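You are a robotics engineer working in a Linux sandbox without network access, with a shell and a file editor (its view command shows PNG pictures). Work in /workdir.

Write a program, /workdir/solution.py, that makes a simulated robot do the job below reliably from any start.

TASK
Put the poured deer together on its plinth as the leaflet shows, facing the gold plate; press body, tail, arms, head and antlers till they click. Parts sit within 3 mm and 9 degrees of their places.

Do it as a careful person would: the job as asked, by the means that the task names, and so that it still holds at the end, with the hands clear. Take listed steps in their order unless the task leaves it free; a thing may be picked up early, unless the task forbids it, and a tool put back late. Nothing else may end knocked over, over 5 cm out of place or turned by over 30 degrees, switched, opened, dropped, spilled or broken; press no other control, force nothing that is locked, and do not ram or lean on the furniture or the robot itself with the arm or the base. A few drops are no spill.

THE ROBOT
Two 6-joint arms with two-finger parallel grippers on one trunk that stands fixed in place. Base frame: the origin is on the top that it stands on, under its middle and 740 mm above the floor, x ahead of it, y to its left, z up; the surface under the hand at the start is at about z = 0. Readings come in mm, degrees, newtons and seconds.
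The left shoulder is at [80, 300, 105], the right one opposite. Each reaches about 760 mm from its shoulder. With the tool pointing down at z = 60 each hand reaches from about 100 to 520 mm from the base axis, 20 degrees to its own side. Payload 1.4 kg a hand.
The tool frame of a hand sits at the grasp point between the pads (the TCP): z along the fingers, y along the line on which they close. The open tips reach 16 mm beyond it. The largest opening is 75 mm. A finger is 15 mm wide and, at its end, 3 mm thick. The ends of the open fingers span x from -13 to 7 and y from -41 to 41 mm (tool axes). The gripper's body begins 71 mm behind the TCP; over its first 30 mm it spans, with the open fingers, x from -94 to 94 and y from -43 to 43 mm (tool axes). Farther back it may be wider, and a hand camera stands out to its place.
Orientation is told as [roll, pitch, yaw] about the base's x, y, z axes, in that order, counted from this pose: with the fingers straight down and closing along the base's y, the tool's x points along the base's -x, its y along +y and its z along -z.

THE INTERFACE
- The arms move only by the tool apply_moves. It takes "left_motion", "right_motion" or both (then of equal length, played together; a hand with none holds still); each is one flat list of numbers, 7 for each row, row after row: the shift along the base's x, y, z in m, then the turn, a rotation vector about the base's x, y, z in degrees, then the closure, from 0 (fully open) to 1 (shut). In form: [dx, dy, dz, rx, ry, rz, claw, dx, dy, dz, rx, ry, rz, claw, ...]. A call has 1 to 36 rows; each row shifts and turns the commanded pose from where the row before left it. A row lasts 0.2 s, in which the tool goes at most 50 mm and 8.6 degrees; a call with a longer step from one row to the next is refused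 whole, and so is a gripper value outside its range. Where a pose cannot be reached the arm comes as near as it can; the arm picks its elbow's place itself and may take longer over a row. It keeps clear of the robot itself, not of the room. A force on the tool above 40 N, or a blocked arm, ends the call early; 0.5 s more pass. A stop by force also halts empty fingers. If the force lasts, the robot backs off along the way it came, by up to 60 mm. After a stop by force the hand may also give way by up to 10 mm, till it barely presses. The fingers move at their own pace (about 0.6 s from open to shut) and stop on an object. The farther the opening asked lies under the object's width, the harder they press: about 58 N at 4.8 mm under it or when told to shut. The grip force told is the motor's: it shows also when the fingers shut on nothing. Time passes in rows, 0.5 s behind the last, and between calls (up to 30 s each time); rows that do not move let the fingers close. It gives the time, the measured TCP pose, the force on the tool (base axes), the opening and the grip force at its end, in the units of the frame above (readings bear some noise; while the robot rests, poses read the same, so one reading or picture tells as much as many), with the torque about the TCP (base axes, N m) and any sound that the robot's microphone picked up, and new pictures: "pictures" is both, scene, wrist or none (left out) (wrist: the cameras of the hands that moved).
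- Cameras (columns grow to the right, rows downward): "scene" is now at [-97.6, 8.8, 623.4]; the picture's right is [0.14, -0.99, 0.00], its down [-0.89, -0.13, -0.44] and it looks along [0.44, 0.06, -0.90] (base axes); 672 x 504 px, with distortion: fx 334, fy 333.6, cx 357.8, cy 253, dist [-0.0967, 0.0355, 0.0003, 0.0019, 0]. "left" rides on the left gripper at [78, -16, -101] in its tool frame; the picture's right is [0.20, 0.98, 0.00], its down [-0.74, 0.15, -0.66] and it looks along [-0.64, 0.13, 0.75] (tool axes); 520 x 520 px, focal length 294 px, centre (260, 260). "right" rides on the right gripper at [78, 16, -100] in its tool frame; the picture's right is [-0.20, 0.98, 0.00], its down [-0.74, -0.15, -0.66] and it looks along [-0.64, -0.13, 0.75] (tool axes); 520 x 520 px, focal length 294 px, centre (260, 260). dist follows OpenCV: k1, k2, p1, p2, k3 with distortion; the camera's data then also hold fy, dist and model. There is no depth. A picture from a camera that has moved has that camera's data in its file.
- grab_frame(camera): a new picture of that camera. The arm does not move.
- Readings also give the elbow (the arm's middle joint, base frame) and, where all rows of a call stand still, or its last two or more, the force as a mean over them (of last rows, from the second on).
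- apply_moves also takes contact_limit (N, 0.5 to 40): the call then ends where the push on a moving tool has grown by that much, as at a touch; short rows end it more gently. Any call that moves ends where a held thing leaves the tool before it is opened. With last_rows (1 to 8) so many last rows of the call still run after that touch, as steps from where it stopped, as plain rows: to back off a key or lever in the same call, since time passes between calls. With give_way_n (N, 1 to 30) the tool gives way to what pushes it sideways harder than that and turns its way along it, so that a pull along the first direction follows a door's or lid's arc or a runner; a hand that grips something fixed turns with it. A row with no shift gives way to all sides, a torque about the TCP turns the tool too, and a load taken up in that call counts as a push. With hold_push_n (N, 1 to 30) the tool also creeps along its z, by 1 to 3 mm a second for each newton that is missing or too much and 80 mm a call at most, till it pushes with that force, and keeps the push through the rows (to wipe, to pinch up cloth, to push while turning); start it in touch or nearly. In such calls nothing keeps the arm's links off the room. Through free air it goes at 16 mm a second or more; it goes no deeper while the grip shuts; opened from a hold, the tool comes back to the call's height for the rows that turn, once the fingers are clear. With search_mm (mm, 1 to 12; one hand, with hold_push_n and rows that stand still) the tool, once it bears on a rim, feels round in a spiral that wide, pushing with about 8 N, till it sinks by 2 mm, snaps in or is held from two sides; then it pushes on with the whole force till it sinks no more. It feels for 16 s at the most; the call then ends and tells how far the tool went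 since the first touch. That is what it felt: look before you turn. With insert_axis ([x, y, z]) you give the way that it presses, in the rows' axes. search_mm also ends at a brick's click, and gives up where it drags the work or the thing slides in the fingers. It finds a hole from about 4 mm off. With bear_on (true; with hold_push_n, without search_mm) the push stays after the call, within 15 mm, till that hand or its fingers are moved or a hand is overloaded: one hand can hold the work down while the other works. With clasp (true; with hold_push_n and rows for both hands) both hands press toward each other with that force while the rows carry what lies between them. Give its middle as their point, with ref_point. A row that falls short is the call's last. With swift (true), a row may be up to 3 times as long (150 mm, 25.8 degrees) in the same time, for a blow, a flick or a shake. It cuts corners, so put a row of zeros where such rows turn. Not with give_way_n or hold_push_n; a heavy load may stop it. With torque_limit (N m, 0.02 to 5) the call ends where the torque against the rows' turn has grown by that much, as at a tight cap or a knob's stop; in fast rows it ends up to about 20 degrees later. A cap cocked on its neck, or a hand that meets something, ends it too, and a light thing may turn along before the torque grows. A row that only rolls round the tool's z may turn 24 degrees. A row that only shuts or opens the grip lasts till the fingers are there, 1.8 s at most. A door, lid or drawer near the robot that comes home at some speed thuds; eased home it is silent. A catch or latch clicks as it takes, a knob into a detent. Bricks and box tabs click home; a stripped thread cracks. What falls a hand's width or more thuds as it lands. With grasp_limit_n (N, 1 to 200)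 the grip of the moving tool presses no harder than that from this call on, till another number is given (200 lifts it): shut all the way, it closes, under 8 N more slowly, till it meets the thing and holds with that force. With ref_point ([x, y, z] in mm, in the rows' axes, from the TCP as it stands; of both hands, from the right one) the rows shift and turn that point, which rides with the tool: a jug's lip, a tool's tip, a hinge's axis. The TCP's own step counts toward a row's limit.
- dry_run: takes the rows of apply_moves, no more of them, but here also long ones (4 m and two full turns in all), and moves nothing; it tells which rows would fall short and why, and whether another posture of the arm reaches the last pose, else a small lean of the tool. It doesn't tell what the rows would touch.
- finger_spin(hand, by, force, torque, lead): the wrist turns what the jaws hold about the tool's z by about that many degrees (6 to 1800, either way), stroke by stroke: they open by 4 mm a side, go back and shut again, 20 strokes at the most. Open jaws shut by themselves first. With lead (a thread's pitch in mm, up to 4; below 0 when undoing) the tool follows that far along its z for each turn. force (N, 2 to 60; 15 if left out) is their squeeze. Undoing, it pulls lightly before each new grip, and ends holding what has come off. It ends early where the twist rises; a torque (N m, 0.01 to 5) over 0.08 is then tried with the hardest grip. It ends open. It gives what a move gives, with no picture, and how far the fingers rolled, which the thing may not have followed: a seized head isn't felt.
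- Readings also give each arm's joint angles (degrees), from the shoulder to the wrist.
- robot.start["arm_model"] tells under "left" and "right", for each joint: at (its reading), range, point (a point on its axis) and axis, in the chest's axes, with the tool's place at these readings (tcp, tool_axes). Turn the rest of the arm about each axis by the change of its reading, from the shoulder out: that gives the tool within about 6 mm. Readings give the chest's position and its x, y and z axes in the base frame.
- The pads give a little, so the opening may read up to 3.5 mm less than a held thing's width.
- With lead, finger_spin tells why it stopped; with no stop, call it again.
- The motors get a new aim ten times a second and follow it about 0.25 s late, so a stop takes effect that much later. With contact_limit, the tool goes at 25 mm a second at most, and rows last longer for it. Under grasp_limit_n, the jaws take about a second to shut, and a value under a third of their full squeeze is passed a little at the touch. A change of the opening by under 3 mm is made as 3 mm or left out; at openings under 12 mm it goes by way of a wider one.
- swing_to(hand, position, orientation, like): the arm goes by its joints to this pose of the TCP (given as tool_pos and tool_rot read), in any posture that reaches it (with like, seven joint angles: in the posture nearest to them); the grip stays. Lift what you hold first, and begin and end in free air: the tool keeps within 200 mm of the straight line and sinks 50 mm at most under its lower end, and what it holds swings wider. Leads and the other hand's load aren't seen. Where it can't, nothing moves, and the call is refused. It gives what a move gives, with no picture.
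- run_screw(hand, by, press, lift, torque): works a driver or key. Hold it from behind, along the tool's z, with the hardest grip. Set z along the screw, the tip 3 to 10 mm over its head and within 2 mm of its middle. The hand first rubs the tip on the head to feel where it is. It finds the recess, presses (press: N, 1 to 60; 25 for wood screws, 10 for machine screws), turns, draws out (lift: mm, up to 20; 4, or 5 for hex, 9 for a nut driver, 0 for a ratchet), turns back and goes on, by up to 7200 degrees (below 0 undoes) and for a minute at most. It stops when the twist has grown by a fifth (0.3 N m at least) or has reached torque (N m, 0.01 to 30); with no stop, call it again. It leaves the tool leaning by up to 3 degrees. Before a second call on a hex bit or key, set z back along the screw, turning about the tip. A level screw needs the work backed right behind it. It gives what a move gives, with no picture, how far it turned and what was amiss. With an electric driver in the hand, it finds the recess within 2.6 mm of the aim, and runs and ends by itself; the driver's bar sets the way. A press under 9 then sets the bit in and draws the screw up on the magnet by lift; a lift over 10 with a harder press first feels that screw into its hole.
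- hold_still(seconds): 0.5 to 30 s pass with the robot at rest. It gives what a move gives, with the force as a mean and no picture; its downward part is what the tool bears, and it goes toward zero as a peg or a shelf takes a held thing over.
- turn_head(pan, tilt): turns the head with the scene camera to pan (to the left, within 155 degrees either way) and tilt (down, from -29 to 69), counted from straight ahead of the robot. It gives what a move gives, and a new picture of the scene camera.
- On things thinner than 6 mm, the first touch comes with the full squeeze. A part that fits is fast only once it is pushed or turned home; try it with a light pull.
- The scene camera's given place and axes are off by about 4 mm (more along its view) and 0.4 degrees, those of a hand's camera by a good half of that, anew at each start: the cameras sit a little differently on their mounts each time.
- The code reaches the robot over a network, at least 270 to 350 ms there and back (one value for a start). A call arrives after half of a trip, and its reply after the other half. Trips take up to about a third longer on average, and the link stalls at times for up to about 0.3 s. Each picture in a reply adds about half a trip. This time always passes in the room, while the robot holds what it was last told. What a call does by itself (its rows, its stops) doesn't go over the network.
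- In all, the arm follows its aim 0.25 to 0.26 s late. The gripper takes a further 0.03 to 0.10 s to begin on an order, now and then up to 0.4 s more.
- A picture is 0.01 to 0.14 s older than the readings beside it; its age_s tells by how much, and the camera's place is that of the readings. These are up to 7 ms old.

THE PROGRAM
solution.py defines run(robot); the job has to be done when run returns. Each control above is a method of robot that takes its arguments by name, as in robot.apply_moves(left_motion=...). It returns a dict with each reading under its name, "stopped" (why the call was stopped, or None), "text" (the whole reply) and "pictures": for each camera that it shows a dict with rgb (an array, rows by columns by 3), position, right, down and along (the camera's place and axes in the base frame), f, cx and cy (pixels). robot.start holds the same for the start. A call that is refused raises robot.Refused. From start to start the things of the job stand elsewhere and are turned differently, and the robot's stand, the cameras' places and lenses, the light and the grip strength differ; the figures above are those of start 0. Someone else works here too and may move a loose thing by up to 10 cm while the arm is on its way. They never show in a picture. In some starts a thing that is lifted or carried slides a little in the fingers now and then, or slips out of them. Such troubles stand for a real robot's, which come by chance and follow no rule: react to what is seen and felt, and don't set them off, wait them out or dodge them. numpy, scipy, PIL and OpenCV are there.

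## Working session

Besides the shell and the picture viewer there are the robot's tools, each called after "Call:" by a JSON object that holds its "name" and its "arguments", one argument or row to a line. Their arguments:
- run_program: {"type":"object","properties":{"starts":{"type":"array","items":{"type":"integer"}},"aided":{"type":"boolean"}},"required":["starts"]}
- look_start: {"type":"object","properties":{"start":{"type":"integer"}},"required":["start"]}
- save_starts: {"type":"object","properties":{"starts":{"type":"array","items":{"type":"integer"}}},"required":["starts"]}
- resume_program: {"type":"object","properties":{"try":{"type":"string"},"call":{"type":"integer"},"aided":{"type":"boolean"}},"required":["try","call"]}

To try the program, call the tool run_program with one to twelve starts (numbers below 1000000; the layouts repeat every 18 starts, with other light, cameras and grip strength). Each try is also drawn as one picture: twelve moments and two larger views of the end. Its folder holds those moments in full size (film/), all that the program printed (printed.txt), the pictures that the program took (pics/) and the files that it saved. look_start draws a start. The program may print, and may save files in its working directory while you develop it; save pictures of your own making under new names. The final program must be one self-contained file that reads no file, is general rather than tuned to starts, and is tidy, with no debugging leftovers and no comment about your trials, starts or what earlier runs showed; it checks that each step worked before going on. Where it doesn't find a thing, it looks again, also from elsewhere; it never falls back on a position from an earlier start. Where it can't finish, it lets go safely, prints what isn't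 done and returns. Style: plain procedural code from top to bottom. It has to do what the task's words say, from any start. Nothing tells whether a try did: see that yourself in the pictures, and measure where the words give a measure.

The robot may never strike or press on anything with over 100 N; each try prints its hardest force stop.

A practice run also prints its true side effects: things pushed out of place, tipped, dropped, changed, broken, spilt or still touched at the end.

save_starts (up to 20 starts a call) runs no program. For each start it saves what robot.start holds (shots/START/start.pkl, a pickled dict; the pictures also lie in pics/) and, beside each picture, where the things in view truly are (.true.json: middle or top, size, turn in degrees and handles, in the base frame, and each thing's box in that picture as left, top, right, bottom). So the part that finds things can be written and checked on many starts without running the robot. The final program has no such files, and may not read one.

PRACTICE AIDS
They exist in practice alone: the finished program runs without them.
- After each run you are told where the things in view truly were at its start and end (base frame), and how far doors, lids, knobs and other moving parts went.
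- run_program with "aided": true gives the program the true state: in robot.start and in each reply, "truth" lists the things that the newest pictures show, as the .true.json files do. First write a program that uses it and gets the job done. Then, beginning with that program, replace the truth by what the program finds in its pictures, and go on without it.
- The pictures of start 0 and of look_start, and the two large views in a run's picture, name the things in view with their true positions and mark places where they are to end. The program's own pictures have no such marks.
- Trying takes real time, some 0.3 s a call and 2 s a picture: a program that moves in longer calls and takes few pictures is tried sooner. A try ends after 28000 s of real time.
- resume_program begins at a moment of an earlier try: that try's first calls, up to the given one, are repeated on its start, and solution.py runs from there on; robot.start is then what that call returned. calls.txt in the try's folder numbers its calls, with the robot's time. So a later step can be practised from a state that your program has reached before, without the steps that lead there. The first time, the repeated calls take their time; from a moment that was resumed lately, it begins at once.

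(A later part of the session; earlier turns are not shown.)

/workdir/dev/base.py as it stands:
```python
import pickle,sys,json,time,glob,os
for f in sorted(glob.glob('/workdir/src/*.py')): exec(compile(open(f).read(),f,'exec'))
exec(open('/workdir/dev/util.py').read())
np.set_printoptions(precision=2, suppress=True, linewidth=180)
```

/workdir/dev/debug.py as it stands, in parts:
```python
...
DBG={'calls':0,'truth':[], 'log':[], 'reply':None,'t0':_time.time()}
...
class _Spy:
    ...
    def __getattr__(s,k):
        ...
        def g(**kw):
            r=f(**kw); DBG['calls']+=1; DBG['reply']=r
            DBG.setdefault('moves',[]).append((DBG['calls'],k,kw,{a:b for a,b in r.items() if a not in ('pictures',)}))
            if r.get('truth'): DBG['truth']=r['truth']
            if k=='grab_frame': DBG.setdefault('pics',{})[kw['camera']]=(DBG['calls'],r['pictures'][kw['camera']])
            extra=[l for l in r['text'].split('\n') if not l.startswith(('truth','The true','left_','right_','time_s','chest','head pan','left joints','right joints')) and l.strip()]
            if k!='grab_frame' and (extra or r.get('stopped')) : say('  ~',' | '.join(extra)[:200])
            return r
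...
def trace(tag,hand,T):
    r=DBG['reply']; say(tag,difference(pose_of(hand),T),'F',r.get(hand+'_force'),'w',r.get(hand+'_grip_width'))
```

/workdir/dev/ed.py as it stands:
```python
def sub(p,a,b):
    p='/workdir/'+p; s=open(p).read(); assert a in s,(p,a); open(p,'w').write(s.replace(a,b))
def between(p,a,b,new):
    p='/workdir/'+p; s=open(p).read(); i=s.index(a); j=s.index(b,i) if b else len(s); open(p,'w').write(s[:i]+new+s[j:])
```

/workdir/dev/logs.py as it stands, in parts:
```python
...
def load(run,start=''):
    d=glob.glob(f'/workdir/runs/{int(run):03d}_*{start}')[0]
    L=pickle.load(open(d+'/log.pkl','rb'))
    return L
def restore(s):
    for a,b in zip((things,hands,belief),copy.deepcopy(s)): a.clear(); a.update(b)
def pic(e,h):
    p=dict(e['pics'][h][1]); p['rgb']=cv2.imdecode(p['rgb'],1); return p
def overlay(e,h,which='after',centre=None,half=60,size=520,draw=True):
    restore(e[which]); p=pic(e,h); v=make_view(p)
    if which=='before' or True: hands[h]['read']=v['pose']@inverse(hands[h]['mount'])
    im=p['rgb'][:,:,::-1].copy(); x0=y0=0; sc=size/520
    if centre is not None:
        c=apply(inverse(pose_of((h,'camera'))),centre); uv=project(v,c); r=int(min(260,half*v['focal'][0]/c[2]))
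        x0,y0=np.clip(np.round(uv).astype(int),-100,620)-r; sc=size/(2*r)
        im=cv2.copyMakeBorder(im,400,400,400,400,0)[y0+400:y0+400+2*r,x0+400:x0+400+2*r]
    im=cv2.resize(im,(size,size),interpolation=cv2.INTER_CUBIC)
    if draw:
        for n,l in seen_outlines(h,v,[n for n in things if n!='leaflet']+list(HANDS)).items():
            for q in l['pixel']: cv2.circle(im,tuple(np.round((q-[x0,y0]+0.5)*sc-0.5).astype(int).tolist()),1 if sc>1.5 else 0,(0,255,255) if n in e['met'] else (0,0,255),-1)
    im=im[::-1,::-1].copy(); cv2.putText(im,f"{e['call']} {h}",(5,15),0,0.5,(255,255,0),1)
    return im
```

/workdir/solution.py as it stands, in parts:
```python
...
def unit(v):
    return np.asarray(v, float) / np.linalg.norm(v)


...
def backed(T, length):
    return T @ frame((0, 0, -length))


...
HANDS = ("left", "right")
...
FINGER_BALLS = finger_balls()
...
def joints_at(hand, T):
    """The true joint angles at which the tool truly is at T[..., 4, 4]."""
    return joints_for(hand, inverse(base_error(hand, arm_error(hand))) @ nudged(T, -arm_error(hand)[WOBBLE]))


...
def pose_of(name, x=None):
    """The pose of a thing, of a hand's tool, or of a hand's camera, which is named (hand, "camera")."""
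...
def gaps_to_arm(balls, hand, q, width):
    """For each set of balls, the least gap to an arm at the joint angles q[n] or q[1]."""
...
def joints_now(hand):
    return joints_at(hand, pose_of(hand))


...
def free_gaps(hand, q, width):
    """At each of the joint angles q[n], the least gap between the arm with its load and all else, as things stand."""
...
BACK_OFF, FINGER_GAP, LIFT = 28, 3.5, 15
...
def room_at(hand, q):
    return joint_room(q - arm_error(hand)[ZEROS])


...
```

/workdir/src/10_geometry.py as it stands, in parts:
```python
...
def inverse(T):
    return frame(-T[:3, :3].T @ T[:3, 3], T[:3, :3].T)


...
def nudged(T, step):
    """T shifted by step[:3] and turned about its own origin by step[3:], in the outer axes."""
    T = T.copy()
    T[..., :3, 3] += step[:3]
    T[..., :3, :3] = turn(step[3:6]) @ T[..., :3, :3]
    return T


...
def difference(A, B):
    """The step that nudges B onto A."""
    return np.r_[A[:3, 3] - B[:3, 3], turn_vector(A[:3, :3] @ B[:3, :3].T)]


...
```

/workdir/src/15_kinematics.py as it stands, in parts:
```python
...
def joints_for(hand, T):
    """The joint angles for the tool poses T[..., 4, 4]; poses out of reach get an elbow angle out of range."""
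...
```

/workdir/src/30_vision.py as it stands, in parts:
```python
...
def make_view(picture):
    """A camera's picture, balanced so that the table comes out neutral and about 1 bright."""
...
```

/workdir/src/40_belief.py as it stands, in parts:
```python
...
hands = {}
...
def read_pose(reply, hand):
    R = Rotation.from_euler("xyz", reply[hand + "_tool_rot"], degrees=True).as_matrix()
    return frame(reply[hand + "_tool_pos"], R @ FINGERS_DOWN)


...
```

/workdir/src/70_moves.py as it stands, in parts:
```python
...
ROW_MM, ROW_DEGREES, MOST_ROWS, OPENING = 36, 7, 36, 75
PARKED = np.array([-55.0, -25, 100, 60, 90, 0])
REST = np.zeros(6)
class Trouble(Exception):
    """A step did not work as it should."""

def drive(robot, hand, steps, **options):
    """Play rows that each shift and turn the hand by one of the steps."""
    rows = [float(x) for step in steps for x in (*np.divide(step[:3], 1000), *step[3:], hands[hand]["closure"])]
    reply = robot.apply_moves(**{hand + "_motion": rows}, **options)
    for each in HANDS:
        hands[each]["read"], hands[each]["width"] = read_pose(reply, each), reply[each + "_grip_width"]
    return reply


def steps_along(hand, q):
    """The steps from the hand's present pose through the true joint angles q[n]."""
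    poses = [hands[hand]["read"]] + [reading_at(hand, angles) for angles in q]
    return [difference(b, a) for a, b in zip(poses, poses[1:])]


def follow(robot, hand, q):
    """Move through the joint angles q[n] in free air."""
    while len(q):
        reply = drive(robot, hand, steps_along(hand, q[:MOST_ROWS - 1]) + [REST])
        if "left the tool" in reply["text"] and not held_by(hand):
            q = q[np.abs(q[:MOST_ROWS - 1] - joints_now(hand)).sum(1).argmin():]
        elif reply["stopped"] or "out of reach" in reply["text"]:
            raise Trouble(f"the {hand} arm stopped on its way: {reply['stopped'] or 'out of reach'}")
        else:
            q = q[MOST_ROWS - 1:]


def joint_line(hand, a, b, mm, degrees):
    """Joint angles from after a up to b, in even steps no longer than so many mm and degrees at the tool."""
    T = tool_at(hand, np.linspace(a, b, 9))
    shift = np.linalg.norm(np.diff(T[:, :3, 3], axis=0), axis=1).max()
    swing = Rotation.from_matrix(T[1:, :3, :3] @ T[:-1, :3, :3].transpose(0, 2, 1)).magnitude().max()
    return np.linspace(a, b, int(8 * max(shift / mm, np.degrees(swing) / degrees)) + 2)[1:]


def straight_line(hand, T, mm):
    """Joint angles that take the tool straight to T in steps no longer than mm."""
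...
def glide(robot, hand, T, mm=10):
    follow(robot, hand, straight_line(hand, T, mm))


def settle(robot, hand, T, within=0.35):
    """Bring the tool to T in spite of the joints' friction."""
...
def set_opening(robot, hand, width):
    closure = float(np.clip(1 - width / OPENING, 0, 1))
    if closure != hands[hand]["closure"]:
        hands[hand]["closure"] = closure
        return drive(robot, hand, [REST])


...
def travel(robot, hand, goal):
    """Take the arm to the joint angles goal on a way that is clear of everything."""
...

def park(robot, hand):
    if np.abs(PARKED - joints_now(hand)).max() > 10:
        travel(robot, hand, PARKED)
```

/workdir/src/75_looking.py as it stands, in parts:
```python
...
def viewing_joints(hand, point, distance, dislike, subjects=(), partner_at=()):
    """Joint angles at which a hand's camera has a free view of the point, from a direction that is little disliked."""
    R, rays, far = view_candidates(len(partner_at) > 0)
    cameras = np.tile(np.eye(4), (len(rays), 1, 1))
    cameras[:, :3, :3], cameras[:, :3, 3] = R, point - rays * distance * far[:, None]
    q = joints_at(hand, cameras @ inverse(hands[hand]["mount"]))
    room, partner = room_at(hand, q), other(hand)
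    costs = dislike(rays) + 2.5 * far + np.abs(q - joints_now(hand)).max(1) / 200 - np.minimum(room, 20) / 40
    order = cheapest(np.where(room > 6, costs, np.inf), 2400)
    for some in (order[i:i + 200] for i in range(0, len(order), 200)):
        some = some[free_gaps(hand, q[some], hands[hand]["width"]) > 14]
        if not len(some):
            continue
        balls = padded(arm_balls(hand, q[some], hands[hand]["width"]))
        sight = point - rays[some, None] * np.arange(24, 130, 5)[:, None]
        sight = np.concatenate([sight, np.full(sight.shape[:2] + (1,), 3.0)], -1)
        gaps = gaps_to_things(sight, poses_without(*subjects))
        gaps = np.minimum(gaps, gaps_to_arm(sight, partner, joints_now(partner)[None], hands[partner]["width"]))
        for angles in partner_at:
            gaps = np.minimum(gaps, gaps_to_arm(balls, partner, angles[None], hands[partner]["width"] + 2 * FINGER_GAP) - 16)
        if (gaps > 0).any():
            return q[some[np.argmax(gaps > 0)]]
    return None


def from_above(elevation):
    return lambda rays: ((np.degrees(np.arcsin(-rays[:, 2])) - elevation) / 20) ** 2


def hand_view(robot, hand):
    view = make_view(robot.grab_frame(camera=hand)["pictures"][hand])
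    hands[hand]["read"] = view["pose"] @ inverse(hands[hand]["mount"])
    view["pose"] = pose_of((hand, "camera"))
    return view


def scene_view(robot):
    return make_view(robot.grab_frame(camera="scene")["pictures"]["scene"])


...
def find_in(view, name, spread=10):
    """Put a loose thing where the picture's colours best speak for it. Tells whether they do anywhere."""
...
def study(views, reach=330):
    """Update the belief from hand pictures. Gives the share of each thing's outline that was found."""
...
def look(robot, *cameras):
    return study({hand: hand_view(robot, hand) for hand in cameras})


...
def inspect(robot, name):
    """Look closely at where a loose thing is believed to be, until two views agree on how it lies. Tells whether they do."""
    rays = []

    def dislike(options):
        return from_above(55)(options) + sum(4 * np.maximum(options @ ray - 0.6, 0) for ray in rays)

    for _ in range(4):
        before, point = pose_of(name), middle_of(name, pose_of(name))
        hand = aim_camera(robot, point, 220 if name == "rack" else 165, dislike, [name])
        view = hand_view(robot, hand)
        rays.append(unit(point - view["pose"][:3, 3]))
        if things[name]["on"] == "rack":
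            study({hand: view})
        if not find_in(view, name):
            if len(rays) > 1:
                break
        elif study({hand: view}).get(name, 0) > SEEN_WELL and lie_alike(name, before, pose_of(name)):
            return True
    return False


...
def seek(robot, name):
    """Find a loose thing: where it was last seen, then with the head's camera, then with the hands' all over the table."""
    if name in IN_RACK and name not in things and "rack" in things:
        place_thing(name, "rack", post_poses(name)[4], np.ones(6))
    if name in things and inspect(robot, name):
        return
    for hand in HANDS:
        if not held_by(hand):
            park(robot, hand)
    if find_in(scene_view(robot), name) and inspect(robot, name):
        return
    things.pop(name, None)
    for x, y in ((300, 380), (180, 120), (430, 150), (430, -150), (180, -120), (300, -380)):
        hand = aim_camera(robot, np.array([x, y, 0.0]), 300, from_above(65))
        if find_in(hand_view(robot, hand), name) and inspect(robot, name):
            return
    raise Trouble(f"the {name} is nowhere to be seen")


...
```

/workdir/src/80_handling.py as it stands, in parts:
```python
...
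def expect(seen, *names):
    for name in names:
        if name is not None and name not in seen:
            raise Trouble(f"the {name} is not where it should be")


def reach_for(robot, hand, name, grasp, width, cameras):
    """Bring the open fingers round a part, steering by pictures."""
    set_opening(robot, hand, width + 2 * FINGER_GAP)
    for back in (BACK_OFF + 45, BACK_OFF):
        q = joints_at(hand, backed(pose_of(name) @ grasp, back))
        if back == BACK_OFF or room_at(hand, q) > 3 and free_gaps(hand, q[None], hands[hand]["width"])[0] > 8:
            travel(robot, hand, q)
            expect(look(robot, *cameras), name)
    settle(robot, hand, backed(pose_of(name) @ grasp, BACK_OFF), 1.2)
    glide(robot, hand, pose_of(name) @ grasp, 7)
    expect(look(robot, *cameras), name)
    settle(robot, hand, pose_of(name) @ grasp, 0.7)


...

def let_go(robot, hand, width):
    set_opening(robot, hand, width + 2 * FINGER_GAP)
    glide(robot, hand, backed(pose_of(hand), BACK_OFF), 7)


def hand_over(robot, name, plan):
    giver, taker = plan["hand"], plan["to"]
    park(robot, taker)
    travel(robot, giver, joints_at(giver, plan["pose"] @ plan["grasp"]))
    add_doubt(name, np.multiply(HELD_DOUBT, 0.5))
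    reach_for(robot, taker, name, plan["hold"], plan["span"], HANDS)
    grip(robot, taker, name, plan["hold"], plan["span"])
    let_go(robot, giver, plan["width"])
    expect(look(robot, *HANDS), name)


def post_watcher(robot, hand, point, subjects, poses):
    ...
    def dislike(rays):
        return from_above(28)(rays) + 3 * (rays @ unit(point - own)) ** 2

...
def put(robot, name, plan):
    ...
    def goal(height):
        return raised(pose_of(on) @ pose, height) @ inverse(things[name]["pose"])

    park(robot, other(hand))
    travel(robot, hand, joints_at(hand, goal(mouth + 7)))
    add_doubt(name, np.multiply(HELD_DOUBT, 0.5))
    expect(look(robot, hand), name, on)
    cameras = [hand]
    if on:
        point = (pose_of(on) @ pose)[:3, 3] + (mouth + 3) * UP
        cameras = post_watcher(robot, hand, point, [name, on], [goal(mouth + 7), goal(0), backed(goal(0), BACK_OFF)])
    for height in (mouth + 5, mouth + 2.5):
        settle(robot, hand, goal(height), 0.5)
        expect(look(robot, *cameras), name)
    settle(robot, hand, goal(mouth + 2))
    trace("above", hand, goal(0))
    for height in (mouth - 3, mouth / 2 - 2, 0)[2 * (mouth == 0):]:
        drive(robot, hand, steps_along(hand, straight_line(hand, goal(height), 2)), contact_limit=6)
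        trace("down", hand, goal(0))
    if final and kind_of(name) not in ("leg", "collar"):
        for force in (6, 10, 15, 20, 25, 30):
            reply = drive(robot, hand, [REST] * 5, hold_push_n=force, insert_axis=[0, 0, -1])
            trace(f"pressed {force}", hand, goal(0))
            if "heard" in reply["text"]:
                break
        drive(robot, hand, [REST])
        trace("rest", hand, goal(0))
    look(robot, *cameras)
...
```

View /workdir/view/b.png

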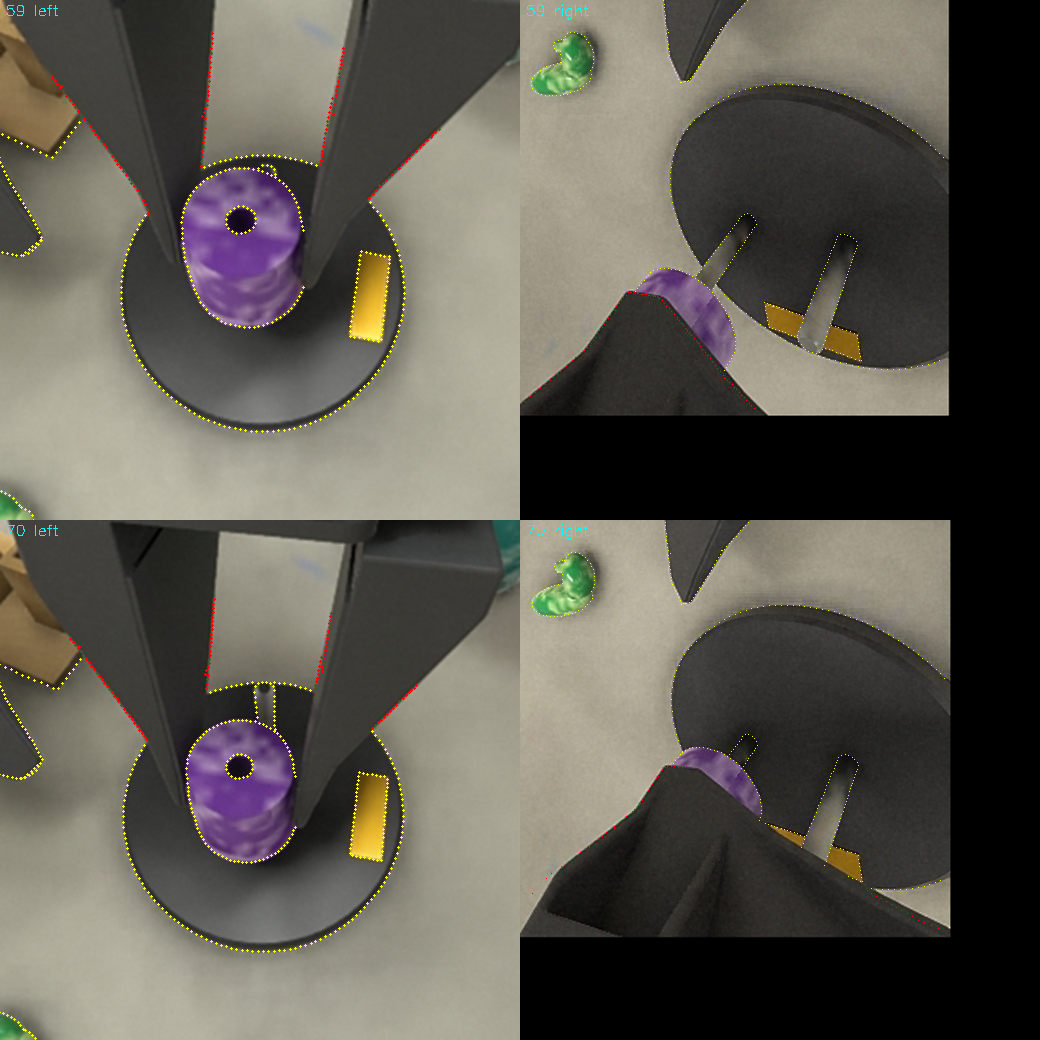

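View /workdir/view/a.png

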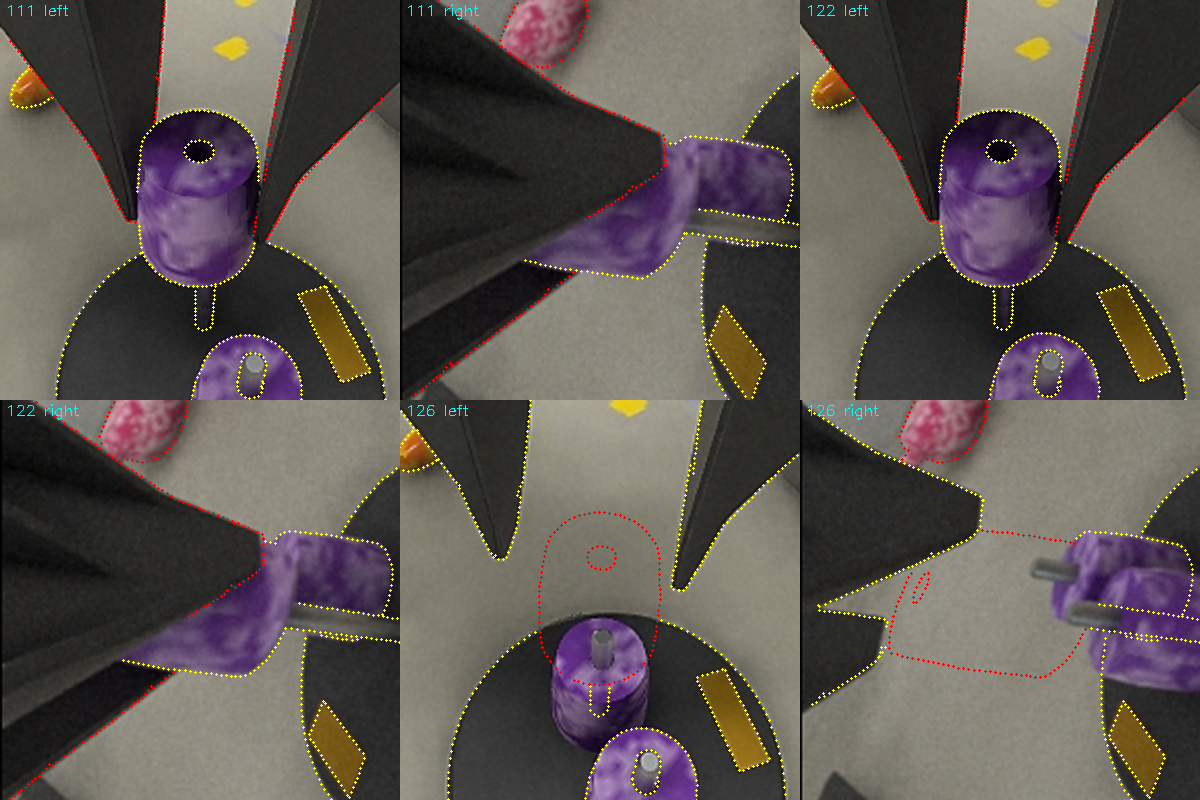

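```bash
cd /workdir; cat > dev/t8.py <<'EOF'
exec(open('/workdir/dev/logs.py').read())
M=pickle.load(open(f'runs/{sys.argv[1]}/moves.pkl','rb')); h=sys.argv[2]; lo,hi=int(sys.argv[3]),int(sys.argv[4])
st=pickle.load(open('shots/'+sys.argv[1].split('start')[1]+'/start.pkl','rb')); C=read_pose(st,h); qc0=joints_for(h,C); qr0=qc0
for c,k,kw,r in M:
    if h+'_motion' not in kw: continue
    for row in np.reshape(kw[h+'_motion'],(-1,7)): C=nudged(C,row[:6]*[1000,1000,1000,1,1,1])
    qc=joints_for(h,C); qr=joints_for(h,read_pose(r,h))
    if lo<=c<=hi: print(c,len(kw[h+'_motion'])//7,'dcmd',(qc-qc0),'dread',qr-qr0,'lag',qc-qr, 'pos',difference(read_pose(r,h),C)[:3])
    qc0,qr0=qc,qr
EOF
python dev/t8.py 013_start0 left 85 118; python dev/t8.py 013_start4 left 48 66
```

```text
86 1 dcmd [0. 0. 0. 0. 0. 0.] dread [ 0.13 -0.05  0.14  0.03  0.01  0.15] lag [ 0.43  0.21  0.26 -0.7  -0.13  0.38] pos [-0.43  1.99  1.8 ]
87 12 dcmd [ 28.89   8.93 -17.68   3.    34.08 -17.84] dread [ 29.1    8.94 -17.23   2.49  33.64 -17.24] lag [ 0.22  0.2  -0.2  -0.2   0.31 -0.22] pos [-1.59  1.01  0.1 ]
89 5 dcmd [ 0.14  1.66  7.99 -9.95 -0.01  0.2 ] dread [ 0.03  1.37  7.77 -9.81  0.04 -0.16] lag [ 0.33  0.49  0.01 -0.33  0.26  0.15] pos [-0.35  1.25  2.18]
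91 2 dcmd [-0.19  0.27  0.24 -0.17 -0.06  1.39] dread [-0.    0.54  0.2  -0.03  0.2   1.09] lag [ 0.13  0.22  0.05 -0.47 -0.    0.45] pos [-0.65  1.57  1.38]
92 2 dcmd [-0.26 -0.13 -0.14 -0.28 -0.22  0.18] dread [-0.17 -0.02  0.22 -0.84 -0.24  0.54] lag [ 0.04  0.11 -0.3   0.09  0.02  0.09] pos [-0.86  0.8  -0.71]
93 2 dcmd [-0.08 -0.08 -0.29  0.45  0.01 -0.29] dread [-0.06  0.05 -0.26  0.44 -0.02  0.04] lag [ 0.01 -0.03 -0.33  0.11  0.05 -0.24] pos [-1.33  0.58 -1.39]
94 5 dcmd [ 0.02  1.87  4.31 -6.31  0.04 -0.33] dread [ 0.11  1.74  3.57 -5.67  0.07 -0.39] lag [-0.07  0.11  0.42 -0.54  0.02 -0.18] pos [-0.07 -0.6   2.21]
96 2 dcmd [-0.26 -0.03  1.   -0.69 -0.1   0.67] dread [-0.24 -0.01  1.49 -0.94  0.    0.26] lag [-0.1   0.09 -0.08 -0.29 -0.08  0.23] pos [-1.22  0.78  0.3 ]
97 2 dcmd [-0.07  0.11 -0.67  0.19 -0.09  0.32] dread [-0.26  0.02 -0.59  0.05 -0.31  0.15] lag [ 0.09  0.18 -0.17 -0.14  0.13  0.41] pos [-0.86  0.96  0.23]
98 1 dcmd [0. 0. 0. 0. 0. 0.] dread [ 0.02  0.22 -0.31  0.19  0.04  0.22] lag [ 0.06 -0.04  0.15 -0.33  0.08  0.19] pos [-0.36  0.46  0.53]
99 5 dcmd [-0.04 -1.34 -2.58  3.92 -0.   -0.04] dread [ 0.02 -0.78 -2.29  3.42 -0.08  0.12] lag [ 0.01 -0.59 -0.15  0.17  0.16  0.03] pos [-0.87  0.09 -3.15]
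101 22 dcmd [ 39.3    1.96 -16.33  14.19   0.27 -43.55] dread [ 39.47   1.05 -16.34  14.19   0.27 -43.33] lag [-0.17  0.32 -0.15  0.17  0.16 -0.19] pos [-1.33 -0.43  0.79]
104 3 dcmd [-0.36  1.17  0.17 -0.5  -0.54 -0.4 ] dread [-0.3   1.29  0.09 -0.34 -0.4  -0.3 ] lag [-0.22  0.19 -0.07  0.02  0.02 -0.29] pos [-1.34 -0.15  0.68]
107 2 dcmd [-0.36 -0.54  1.04 -0.51 -0.67 -0.25] dread [-0.22 -0.11  0.9  -0.51 -0.36 -0.22] lag [-0.35 -0.23  0.08  0.01 -0.29 -0.32] pos [-0.95 -0.73 -0.62]
108 2 dcmd [-0.24 -0.12 -0.23 -0.21 -0.25 -0.16] dread [-0.25 -0.   -0.31  0.   -0.41 -0.24] lag [-0.34 -0.35  0.16 -0.21 -0.12 -0.24] pos [-1.51 -0.35 -0.96]
109 2 dcmd [ 0.01 -0.1   0.06 -0.18  0.14  0.06] dread [-0.17 -0.04  0.06 -0.15 -0.05 -0.17] lag [-0.16 -0.41  0.17 -0.24  0.07 -0.02] pos [-1.06 -0.14 -1.34]
112 2 dcmd [ 0.27 -0.46  0.55 -0.03  0.08  0.3 ] dread [ 0.15 -0.42  0.49 -0.17  0.04  0.05] lag [-0.04 -0.45  0.23 -0.1   0.1   0.23] pos [-0.2  -0.86 -1.33]
113 2 dcmd [ 0.01  0.32 -0.4   0.02  0.09  0.11] dread [ 0.13  0.16 -0.07 -0.09  0.01  0.43] lag [-0.16 -0.29 -0.1   0.    0.18 -0.09] pos [-1.5  -0.01 -1.97]
114 2 dcmd [-0.1   0.13 -0.26  0.09  0.06 -0.26] dread [-0.2   0.13 -0.59  0.24 -0.    0.  ] lag [-0.06 -0.28  0.23 -0.16  0.25 -0.35] pos [-1.05 -0.54 -0.58]
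115 2 dcmd [ 0.06  0.03  0.21 -0.11  0.07 -0.26] dread [ 0.18 -0.01  0.08 -0.13  0.35 -0.13] lag [-0.18 -0.25  0.36 -0.14 -0.04 -0.48] pos [-0.69 -1.13  0.32]
116 2 dcmd [-0.06  0.03  0.11 -0.   -0.16 -0.12] dread [-0.12 -0.05  0.46 -0.09 -0.05 -0.53] lag [-0.11 -0.17  0.02 -0.05 -0.14 -0.07] pos [-0.25  0.08 -0.68]
117 2 dcmd [ 0.01  0.06 -0.16  0.05 -0.13  0.2 ] dread [ 0.21 -0.    0.   -0.    0.    0.11] lag [-0.31 -0.11 -0.15 -0.01 -0.27  0.02] pos [-0.99  0.24 -1.01]
118 3 dcmd [-0.17  0.23  0.72 -1.04 -0.22  0.24] dread [-0.15  0.16  0.18 -0.7  -0.26  0.46] lag [-0.34 -0.05  0.38 -0.34 -0.23 -0.2 ] pos [-1.02 -0.76  1.55]
50 3 dcmd [ 0.26 -0.75  1.85 -1.2  -0.52 -0.25] dread [ 0.29 -0.46  1.8  -0.95 -0.49 -0.4 ] lag [ 0.33 -0.07 -0.03 -0.17 -0.05  0.23] pos [ 1.04  2.05 -0.43]
51 2 dcmd [-0.01 -0.29  0.07 -0.27 -0.03  0.18] dread [ 0.07 -0.27  0.06 -0.24 -0.11  0.15] lag [ 0.26 -0.09 -0.03 -0.2   0.03  0.26] pos [ 0.52  1.69 -0.64]
52 2 dcmd [-0.06 -0.01 -0.   -0.02  0.07  0.02] dread [-0.09 -0.02  0.03 -0.   -0.    0.01] lag [ 0.29 -0.08 -0.06 -0.22  0.1   0.27] pos [ 0.4   1.9  -0.81]
55 2 dcmd [-0.33  0.34 -0.28 -0.27 -0.21 -0.03] dread [-0.1   0.12 -0.14 -0.47 -0.01  0.36] lag [ 0.07  0.15 -0.2  -0.03 -0.1  -0.12] pos [-0.12  1.36  0.06]
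56 2 dcmd [-0.2  -0.29  0.44  0.08 -0.22 -0.46] dread [-0.33 -0.14  0.39 -0.05 -0.4  -0.85] lag [ 0.19  0.01 -0.15  0.1   0.08  0.27] pos [ 0.54  0.77 -0.72]
57 2 dcmd [ 0.1  -0.11  0.04  0.11  0.14  0.31] dread [ 0.23 -0.04  0.04  0.08  0.3   0.73] lag [ 0.06 -0.06 -0.15  0.13 -0.08 -0.14] pos [ 0.26  0.6  -0.85]
60 2 dcmd [-0.11  0.31 -0.41  0.02 -0.14 -0.38] dread [-0.12  0.08 -0.47  0.27 -0.1  -0.54] lag [ 0.07  0.17 -0.08 -0.11 -0.12  0.01] pos [0.11 1.14 0.74]
61 2 dcmd [ 0.05 -0.2   0.62 -0.34 -0.05  0.17] dread [ 0.   -0.05  0.41 -0.28  0.   -0.08] lag [ 0.12  0.02  0.13 -0.18 -0.17  0.27] pos [0.89 0.67 0.92]
62 2 dcmd [ 0.04 -0.12  0.17 -0.05 -0.04  0.2 ] dread [-0.03  0.01  0.15 -0.09 -0.2   0.28] lag [ 0.19 -0.12  0.15 -0.14 -0.02  0.19] pos [0.91 0.59 0.07]
63 2 dcmd [ 0.06 -0.13  0.05  0.02  0.12 -0.02] dread [ 0.09 -0.16  0.19 -0.11 -0.    0.07] lag [ 0.16 -0.09  0.01 -0.01  0.11  0.1 ] pos [ 0.46  0.45 -0.59]
64 2 dcmd [-0.01 -0.01 -0.08  0.08  0.09 -0.05] dread [-0.04  0.04 -0.07  0.12  0.   -0.02] lag [ 0.2  -0.14  0.01 -0.05  0.19  0.07] pos [ 0.3   0.65 -0.98]
65 2 dcmd [ 0.02 -0.03 -0.03  0.01  0.09 -0.04] dread [ 0.1   0.02 -0.03  0.03  0.2   0.11] lag [ 0.12 -0.19  0.01 -0.06  0.08 -0.08] pos [ 0.11  0.63 -1.11]
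66 3 dcmd [-0.06  0.11  0.9  -1.13 -0.05 -0.17] dread [ 0.1  -0.08  0.56 -0.66 -0.    0.05] lag [-0.04 -0.    0.36 -0.53  0.03 -0.3 ] pos [-0.59  0.3   1.48]
```

```bash
cd /workdir; cat > dev/t9.py <<'EOF'
exec(open('/workdir/dev/logs.py').read())
M=pickle.load(open(f'runs/013_start0/moves.pkl','rb')); L=load(13,'start0')
R={c:(k,kw,r) for c,k,kw,r in M}
for e in L[14:]:
    for h,(c,p) in e['pics'].items():
        j=max(i for i in R if i<c and R[i][0]=='apply_moves'); restore(e['after'])
        v=make_view(pic(e,h)); rd=v['pose']@inverse(hands[h]['mount'])
        print(c,h,'moved' if h+'_motion' in R[j][1] else 'idle ',difference(rd,read_pose(R[j][2],h)),p['age_s'])
print([ (c,r['right_tool_pos'],r['right_joint angles']) for c,k,kw,r in M if 104<c<119 and k=='apply_moves'])
EOF
python dev/t9.py
```

```text
31 right moved [-0.04 -0.49 -0.25 -0.11  0.07  0.02] 0.022
31 right moved [-0.04 -0.49 -0.25 -0.11  0.07  0.02] 0.022
33 right moved [ 0.34 -0.16  0.36 -0.03 -0.04  0.03] 0.017
33 right moved [ 0.34 -0.16  0.36 -0.03 -0.04  0.03] 0.017
36 right moved [ 0.26 -0.32 -0.23 -0.16  0.    0.01] 0.03
38 right moved [ 0.46 -0.48 -0.22 -0.21  0.02 -0.02] 0.021
45 right moved [ 0.22 -0.29 -0.38 -0.16 -0.01  0.  ] 0.047
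51 right moved [-1.22  0.4   0.89 -0.04 -0.11  0.15] 0.023
53 right moved [ 0.01 -0.16 -0.33 -0.15  0.06 -0.01] 0.043
60 left idle  [-0.16 -0.15 -0.73  0.07 -0.06 -0.04] 0.033
61 right moved [ 0.46 -0.6  -0.35 -0.13  0.1   0.04] 0.035
68 left idle  [-0.02 -0.08 -0.85  0.06 -0.04 -0.06] 0.048
69 right moved [ 0.32 -0.38 -0.19 -0.15  0.1   0.04] 0.017
79 left idle  [-0.01  0.08 -0.99  0.06  0.01 -0.08] 0.042
80 right moved [ 0.28 -0.1   0.18 -0.12  0.02  0.04] 0.048
83 left idle  [-0.03 -0.03 -1.    0.05  0.02 -0.08] 0.033
84 right moved [ 0.4  -0.04 -0.01 -0.09  0.07  0.02] 0.026
88 left moved [ 1.53 -0.18  0.11 -0.   -0.18 -0.05] 0.022
90 left moved [ 1.5  -0.4   0.   -0.07 -0.16 -0.04] 0.03
95 left moved [ 1.18 -0.41  0.06 -0.05 -0.1  -0.04] 0.027
100 left moved [ 1.33 -0.1   0.05 -0.02 -0.2   0.  ] 0.051
102 left moved [ 1.42 -2.15 -0.12 -0.22 -0.15 -0.05] 0.021
105 left moved [ 1.55 -2.26  0.05 -0.24 -0.15 -0.04] 0.044
106 right idle  [ 0.32  0.08  0.01  0.02 -0.    0.01] 0.027
110 left moved [ 1.57 -2.26  0.15 -0.19 -0.13 -0.02] 0.029
111 right idle  [ 0.29 -0.02  0.07  0.01  0.02  0.01] 0.045
121 left moved [ 1.66 -2.36 -0.17 -0.21 -0.14 -0.02] 0.023
122 right idle  [ 0.33  0.05  0.08 -0.02  0.06  0.02] 0.026
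125 left moved [ 0.89 -2.25 -0.15 -0.27 -0.07 -0.14] 0.024
126 right idle  [ 0.23  0.05  0.09 -0.02  0.06  0.02] 0.027
[(107, [249.6, -68.2, 78.0], [28.3, 2.8, 0.0, 122.1, 40.2, 50.0, 12.3]), (108, [249.6, -68.2, 78.0], [28.3, 2.8, 0.0, 122.1, 40.2, 50.0, 12.3]), (109, [249.5, -68.2, 77.9], [28.3, 2.8, 0.0, 122.1, 40.2, 50.0, 12.3]), (112, [249.5, -68.3, 77.9], [28.3, 2.8, 0.0, 122.1, 40.2, 49.9, 12.3]), (113, [249.4, -68.2, 77.8], [28.3, 2.8, 0.0, 122.1, 40.2, 49.9, 12.3]), (114, [249.4, -68.3, 77.8], [28.3, 2.8, 0.0, 122.1, 40.2, 49.9, 12.3]), (115, [249.4, -68.3, 77.8], [28.3, 2.8, 0.0, 122.1, 40.2, 49.9, 12.3]), (116, [249.4, -68.3, 77.8], [28.3, 2.8, 0.0, 122.1, 40.1, 49.9, 12.3]), (117, [249.4, -68.3, 77.8], [28.3, 2.8, 0.0, 122.1, 40.1, 49.9, 12.3]), (118, [249.3, -68.3, 77.7], [28.3, 2.8, 0.0, 122.2, 40.1, 49.9, 12.3])]
```

```bash
cd /workdir; python - <<'EOF'
exec(open('/workdir/dev/ed.py').read())
between('src/70_moves.py','def drive','def steps_along','''def row(hand, step):
    return [float(x) for x in (*np.divide(step[:3], 1000), *step[3:], hands[hand]["closure"])]


def motion(hand, steps):
    return {hand + "_motion": [x for step in steps for x in row(hand, step)]}


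def noted(reply):
    for hand in HANDS:
        hands[hand]["read"], hands[hand]["width"] = read_pose(reply, hand), reply[hand + "_grip_width"]
    return reply


def drive(robot, hand, steps, **options):
    """Play rows that each shift and turn the hand by one of the steps."""
    return noted(robot.apply_moves(**motion(hand, steps), **options))


''')
between('src/70_moves.py','def follow','def joint_line','''def follow(robot, hand, q):
    """Move through the joint angles q[n] in free air."""
    for first in range(0, len(q), MOST_ROWS):
        reply = drive(robot, hand, steps_along(hand, q[first:first + MOST_ROWS]))
        if reply["stopped"] or "out of reach" in reply["text"]:
            raise Trouble(f"the {hand} arm stopped on its way: {reply['stopped'] or 'out of reach'}")


''')
sub('src/70_moves.py','''def park(robot, hand):''','''def open_in_the_clear(robot, hand, width):
    """Change the opening where the fingers can't catch anything by it."""
    widths = np.linspace(hands[hand]["width"], width, 6)
    spots = [joints_now(hand) - (0, lift, 0, 0, 0, 0) for lift in (0, 8, 16, 30)]
    clear = (q for q in spots if room_at(hand, q) > 0 and free_gaps(hand, np.tile(q, (6, 1)), widths).min() > 8)
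    travel(robot, hand, next(clear, PARKED))
    set_opening(robot, hand, width)


def park(robot, hand):''')
between('src/75_looking.py','def hand_view','def scene_view','''def hand_views(robot, *cameras):
    """Pictures of the hands' cameras, taken at rest."""
    reply = noted(robot.apply_moves(**{hand + "_motion": row(hand, REST) for hand in cameras}, pictures="wrist"))
    return {hand: {**make_view(reply["pictures"][hand]), "pose": pose_of((hand, "camera"))} for hand in cameras}


''')
sub('src/75_looking.py','study({hand: hand_view(robot, hand) for hand in cameras})','study(hand_views(robot, *cameras))')
sub('src/75_looking.py','view = hand_view(robot, hand)','view = hand_views(robot, hand)[hand]')
sub('src/75_looking.py','find_in(hand_view(robot, hand), name)','find_in(hand_views(robot, hand)[hand], name)')
sub('src/75_looking.py','''            gaps = np.minimum(gaps, gaps_to_arm(balls, partner, angles[None], hands[partner]["width"] + 2 * FINGER_GAP) - 16)
''','''            for part, margin in ((balls[:, :2 * len(FINGER_BALLS)], 18), (balls[:, 2 * len(FINGER_BALLS):], 34)):
                gaps = np.minimum(gaps, gaps_to_arm(part, partner, angles[None], hands[partner]["width"] + 2 * FINGER_GAP) - margin)
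''')
sub('src/80_handling.py','''    set_opening(robot, hand, width + 2 * FINGER_GAP)
    for back in''','''    open_in_the_clear(robot, hand, width + 2 * FINGER_GAP)
    for back in''')
between('src/80_handling.py','def let_go','def hand_over','''def let_go(robot, hand, width):
    """Open the fingers a little and draw them back until they are clear."""
    set_opening(robot, hand, width + 2 * FINGER_GAP)
    backs = np.arange(4, 80, 4)
    q = joints_at(hand, np.array([backed(pose_of(hand), back) for back in backs]))
    gaps = np.where(room_at(hand, q) > 1, free_gaps(hand, q, hands[hand]["width"]), -np.inf)
    possible = np.minimum.accumulate(np.where(backs > BACK_OFF, gaps, np.inf)) > 1
    best = np.argmax(np.where(possible & (backs >= BACK_OFF), np.minimum(gaps, 13), -np.inf))
    glide(robot, hand, backed(pose_of(hand), max(backs[best], BACK_OFF)), 7)


''')
sub('src/80_handling.py','''3 * (rays @ unit(point - own)) ** 2''','''2 * (rays @ unit(point - own)) ** 2 + 2 * (rays @ poses[0][:3, 1]) ** 2''')
sub('src/80_handling.py','from_above(28)','from_above(22)')
between('src/80_handling.py','    for height in (mouth + 5','    if final and kind_of','''    def height():
        return (pose_of(hand) - goal(0))[2, 3]

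    level = mouth
    for attempt in range(6):
        for _ in range(3):
            settle(robot, hand, goal(level + 3), 0.6)
            expect(look(robot, *cameras), name)
            if np.linalg.norm(difference(goal(level + 3), pose_of(hand))[:2]) < 1:
                break
        trace("above", hand, goal(0))
        for target in [*np.arange(level - 5, 4, -12), -1]:
            reply = drive(robot, hand, steps_along(hand, straight_line(hand, goal(target), 1.5)), contact_limit=5)
            trace("down", hand, goal(0))
            if reply["stopped"] or height() > target + 3:
                break
        level = height()
        if level < min(mouth - 3, 5) or level < 2:
            break
    else:
        raise Trouble(f"the {name} does not go in")
''')
sub('dev/debug.py',"            if k=='grab_frame': DBG.setdefault('pics',{})[kw['camera']]=(DBG['calls'],r['pictures'][kw['camera']])","            for c,p in (r.get('pictures') or {}).items(): DBG.setdefault('pics',{})[c]=(DBG['calls'],p)")
sub('dev/debug.py',"('truth','The true',","('truth','The true','picture',")
sub('dev/logs.py',"    if which=='before' or True: hands[h]['read']=v['pose']@inverse(hands[h]['mount'])\n","")
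EOF
cat src/*.py dev/debug.py dev/e7.py > solution.py
```

```text
(no output)
```

Call:
{"name": "run_program", "arguments": {
  "starts": [0,4],
  "aided": true
}}

```text
start 0: the program ran to its end; ended at 365 s after 150 calls; force stops 0; side effects: deer tail is still touched; picture: runs/014_start0/film.png
truly, at the start (base frame, mm): figure plinth middle [196.0, 44.0, 32.0], turned -109.0 degrees; deer leg middle [153.0, 228.0, 18.0], turned 179.0 degrees; deer leg middle [285.0, 173.0, 18.0], turned 28.0 degrees; bell collar middle [494.0, -184.0, 6.0], turned 89.0 degrees; deer body middle [345.0, 87.0, 37.0], turned -157.0 degrees; deer head middle [310.0, 409.0, 23.0], turned -176.0 degrees; deer tail middle [348.0, -90.0, 51.0], turned -91.0 degrees; deer arm middle [168.0, -120.0, 10.0], turned -53.0 degrees; antler middle [337.0, -48.0, 61.0], turned 179.0 degrees; deer arm middle [391.0, -327.0, 10.0], turned 111.0 degrees; antler middle [336.0, -174.0, 61.0], turned -1.0 degrees; deer leaflet middle [577.0, 189.0, 133.0], turned -79.0 degrees; figure parts rack middle [344.0, -90.0, 22.0], turned -91.0 degrees
truly, at the end (base frame, mm): figure plinth middle [193.0, 47.0, 32.0], turned -109.0 degrees; deer leg middle [199.0, 62.0, 32.0], turned 100.0 degrees; deer leg middle [187.0, 30.0, 32.0], turned -31.0 degrees; bell collar middle [494.0, -184.0, 6.0], turned 89.0 degrees; deer body middle [198.0, 45.0, 87.0], turned -109.0 degrees; deer head middle [310.0, 409.0, 23.0], turned -176.0 degrees; deer tail middle [349.0, -90.0, 67.0], turned -91.0 degrees; deer arm middle [168.0, -120.0, 10.0], turned -53.0 degrees; antler middle [337.0, -48.0, 61.0], turned 179.0 degrees; deer arm middle [391.0, -327.0, 10.0], turned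 111.0 degrees; antler middle [336.0, -174.0, 61.0], turned -1.0 degrees; figure parts rack middle [344.0, -90.0, 22.0], turned -91.0 degrees; deer leaflet middle [577.0, 189.0, 133.0], turned -79.0 degrees
1, -0.2, 0.4] w 28.5
[98] down [ 0.9  0.2 31.6 -0.  -0.1  0.1] F [0.3, -0.5, 1.1] w 28.5
[99] down [-0.2 -0.2 22.5 -0.2 -0.2  0.1] F [-0.2, 0.3, 0.3] w 28.5
[100] down [-0.5 -0.2  8.4  0.  -0.2  0.1] F [1.1, 1.0, 0.7] w 28.5
[101] down [-0.1  0.2  0.7  0.2 -0.1 -0.2] F [-0.4, -0.4, 2.6] w 28.5
[102] look lr plin:0.86 file:0.97 sele:0.76 orar:0.92 right:0.86 rack:0.85 body:0.88 tail:0.89 goan:0.87 1.0s
[102] seen [ 0.1 -0.2  0.2  0.2  0.1 -0.4] F [0.5, 0.3, 2.1] w 28.5
[105] look lr plin:0.88 file:0.94 sele:0.93 orar:0.90 left:0.87 right:0.84 rack:0.84 body:0.83 tail:0.89 goan:0.82 1.2s
[105] left second leg [ 0.1 -0.  -0.  -0.  -0.3  0.8]
[105] plan body left to plinth 0.3
[109] look l rack:0.92 body:0.98 goan:0.99 left:0.90 0.3s
[111] look l rack:0.92 body:0.93 left:0.92 0.3s
[113] look l rack:0.99 body:0.95 left:0.87 0.3s
[117] look l rack:0.99 body:0.96 0.3s
[117] plan body left to plinth 0.2
[119] look l rack:0.89 plin:0.99 body:0.97 sele:0.97 goan:0.90 0.4s
[127] look lr rack:0.93 plin:0.90 body:0.84 sele:0.84 right:0.79 file:0.74 tail:0.53 1.0s
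[127] above [-0.2 -0.8 18.3 -0.4  0.1 -0. ] F [1.1, 0.3, -0.9] w 17.1
[128] down [-1.  -0.9 12.3 -0.1  0.  -0.1] F [0.3, -0.4, -0.1] w 17.1
[129]   ~ stopped in row 9 (left hand): the force on the tool changed by as much as was asked; the commanded pose now lies on the row's line, as far along as the tool got
[129] down [-0.5 -0.1  2.3 -0.1 -0.  -0.1] F [-0.5, -0.3, 1.0] w 17.1
[130] pressed 6 [-0.6 -0.3  1.9 -0.4 -0.1 -0.1] F [0.3, -1.4, 5.5] w 17.1
[131] pressed 10 [-1.5  0.6  1.6 -1.1 -0.5 -0.1] F [0.5, -0.1, 6.7] w 17.1
[132] pressed 15 [-2.4  0.9  0.5 -1.6 -0.7 -0.2] F [1.1, 0.8, 11.7] w 17.1
[133]   ~ heard: snap
[133] pressed 20 [-2.6  0.7 -0.  -2.3 -0.6 -0.3] F [1.5, 0.7, 16.8] w 17.1
[134] rest [-2.6  0.7 -0.1 -2.3 -0.6 -0.3] F [2.8, 1.2, 16.8] w 17.1
[135] look lr rack:0.92 plin:0.89 body:0.80 sele:0.81 right:0.82 file:0.63 tail:0.65 1.2s
[135] seen [-1.4  1.   1.1 -2.2 -0.8 -0.2] F [3.0, 1.7, 16.5] w 17.1
[138] look lr rack:0.94 body:0.92 left:0.90 right:0.81 tail:0.82 4.2s
[138] left body [-1.7 -3.3  1.2  0.4  0.  -0.1]
[138] plan tail right to body 0.1
[142] look r rack:0.79 blan:0.98 tail:0.89 goan:0.95 right:0.93 0.3s
[144] look r rack:0.86 blan:0.99 tail:0.88 goan:0.93 right:0.92 0.3s
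[146] look r rack:0.89 grar:0.90 blan:1.00 tail:0.71 goan:0.90 right:0.88 0.4s
[150] look r rack:0.93 grar:1.00 blan:1.00 goan:0.91 0.7s
[150] TROUBLE the tail is not where it should be
[150] real time 333 cpu 69

start 4: the program ran to its end; ended at 331 s after 136 calls; force stops 0; side effects: deer leg1 is still touched; picture: runs/014_start4/film.png
truly, at the start (base frame, mm): figure plinth middle [297.0, 70.0, 32.0], turned -147.0 degrees; deer leg middle [205.0, 260.0, 18.0], turned -176.0 degrees; deer leg middle [297.0, 230.0, 18.0], turned 80.0 degrees; bell collar middle [158.0, -118.0, 6.0], turned -125.0 degrees; deer body middle [128.0, 47.0, 37.0], turned 87.0 degrees; deer head middle [125.0, 178.0, 23.0], turned -167.0 degrees; deer tail middle [323.0, -149.0, 51.0], turned -72.0 degrees; deer arm middle [394.0, -333.0, 10.0], turned -81.0 degrees; antler middle [299.0, -113.0, 61.0], turned -162.0 degrees; deer arm middle [425.0, 74.0, 10.0], turned -63.0 degrees; antler middle [338.0, -233.0, 61.0], turned 18.0 degrees; figure parts rack middle [319.0, -150.0, 22.0], turned -72.0 degrees; deer leaflet middle [582.0, 111.0, 133.0], turned -90.0 degrees
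truly, at the end (base frame, mm): figure plinth middle [297.0, 69.0, 32.0], turned -147.0 degrees; deer leg middle [310.0, 79.0, 32.0], turned 38.0 degrees; deer leg middle [282.0, 60.0, 63.0], turned -5.0 degrees; bell collar middle [158.0, -118.0, 6.0], turned -125.0 degrees; deer body middle [128.0, 47.0, 37.0], turned 87.0 degrees; deer head middle [125.0, 178.0, 23.0], turned -167.0 degrees; deer tail middle [323.0, -149.0, 51.0], turned -72.0 degrees; deer arm middle [394.0, -333.0, 10.0], turned -81.0 degrees; antler middle [299.0, -113.0, 61.0], turned -162.0 degrees; deer arm middle [425.0, 74.0, 10.0], turned -63.0 degrees; antler middle [338.0, -233.0, 61.0], turned 18.0 degrees; figure parts rack middle [319.0, -150.0, 22.0], turned -72.0 degrees; deer leaflet middle [582.0, 111.0, 133.0], turned -90.0 degrees
oan:0.96 tail:0.46 right:0.93 1.0s
[70] seen [ 0.1 -0.  -0.   0.4  0.3  0.3] F [-0.6, -0.7, 0.4] w 29.0
[73] look lr rack:0.81 plin:0.91 file:0.98 sele:1.00 grar:0.94 goan:0.96 tail:0.77 left:0.82 right:0.82 2.1s
[73] left first leg [ 0.3 -0.1  0.1  0.3 -0.3 -0.3]
[73] plan second leg left to plinth 0.2
[77] look l plin:0.97 head:0.48 sele:0.99 left:0.93 0.5s
[79] look l plin:1.00 sele:0.96 left:0.93 0.4s
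[82] look l plin:0.99 sele:0.93 left:0.81 0.4s
[86] look l plin:1.00 sele:0.89 0.4s
[86] plan second leg left to plinth 0.0
[88] look l plin:0.95 body:0.74 file:0.98 sele:0.88 goan:0.82 tail:0.88 1.2s
[96] look lr rack:0.90 plin:0.92 body:0.90 file:0.97 sele:0.89 goan:0.91 tail:0.68 right:0.89 grar:0.98 2.6s
[103] look lr rack:0.88 plin:0.90 body:0.84 file:0.99 sele:0.89 goan:0.93 tail:0.52 right:0.90 grar:1.00 2.6s
[103] above [-0.5  0.8 54.2 -0.  -0.1  0.2] F [0.5, -0.1, 1.0] w 29.7
[104] down [ 0.3  0.2 46.  -0.  -0.1 -0.2] F [0.1, -0.1, -0.5] w 29.7
[105] down [ 0.3  0.  32.  -0.1  0.3  0. ] F [-1.4, 1.2, -1.0] w 29.7
[106] down [ 0.3 -0.2 32.  -0.1  0.2 -0.1] F [-0.3, -0.5, 0.4] w 29.7
[111] look lr rack:0.89 plin:0.90 body:0.73 file:0.97 sele:0.89 goan:0.91 tail:0.76 right:0.88 grar:0.93 1.9s
[111] above [ 0.3  0.3 35.2  0.1  0.1  0.3] F [0.2, 0.3, -1.6] w 29.7
[112] down [ 0.2  0.4 29.1 -0.1 -0.1  0.1] F [0.0, 0.2, -0.8] w 29.7
[113] down [ 0.3  0.2 29.  -0.1 -0.1  0.1] F [0.9, -0.6, 0.0] w 29.7
[117] look lr rack:0.90 plin:0.91 body:0.62 file:0.98 sele:0.89 goan:0.95 tail:0.70 right:0.88 grar:1.00 2.5s
[117] above [ 0.4 -0.1 32.4 -0.   0.   0.1] F [0.1, 0.1, 0.1] w 29.7
[118] down [ 0.7 -0.2 30.9 -0.   0.  -0.2] F [-0.6, -0.1, -0.4] w 29.7
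[124] look lr rack:0.92 plin:0.88 body:0.88 file:0.98 sele:0.88 goan:0.93 tail:0.73 right:0.88 grar:0.98 1.9s
[124] above [-0.2  0.1 34.  -0.1 -0.2 -0.1] F [-0.2, -1.3, 0.1] w 29.7
[125] down [ 0.5  0.4 31.7  0.  -0.1 -0.1] F [-0.5, 0.3, -0.6] w 29.7
[128] look lr rack:0.88 plin:0.88 body:0.72 file:0.98 sele:0.90 goan:0.96 tail:0.76 right:0.89 grar:1.00 2.9s
[128] above [ 0.2 -0.2 34.7  0.1 -0.1 -0.1] F [-1.4, -0.3, -1.0] w 29.7
[129] down [ 0.6 -0.3 32.  -0.1  0.   0.2] F [0.8, -0.7, 0.8] w 29.7
[135] look lr rack:0.88 plin:0.88 body:0.83 file:0.99 sele:0.87 goan:0.94 tail:0.76 right:0.88 grar:1.00 1.9s
[135] above [-0.  -0.1 35.3  0.   0.1  0.1] F [0.8, -0.2, 0.0] w 29.7
[136] down [ 0.1  0.3 30.6 -0.1 -0.   0.2] F [-0.2, -0.3, 0.4] w 29.7
[136] TROUBLE the second leg does not go in
[136] real time 314 cpu 78
```

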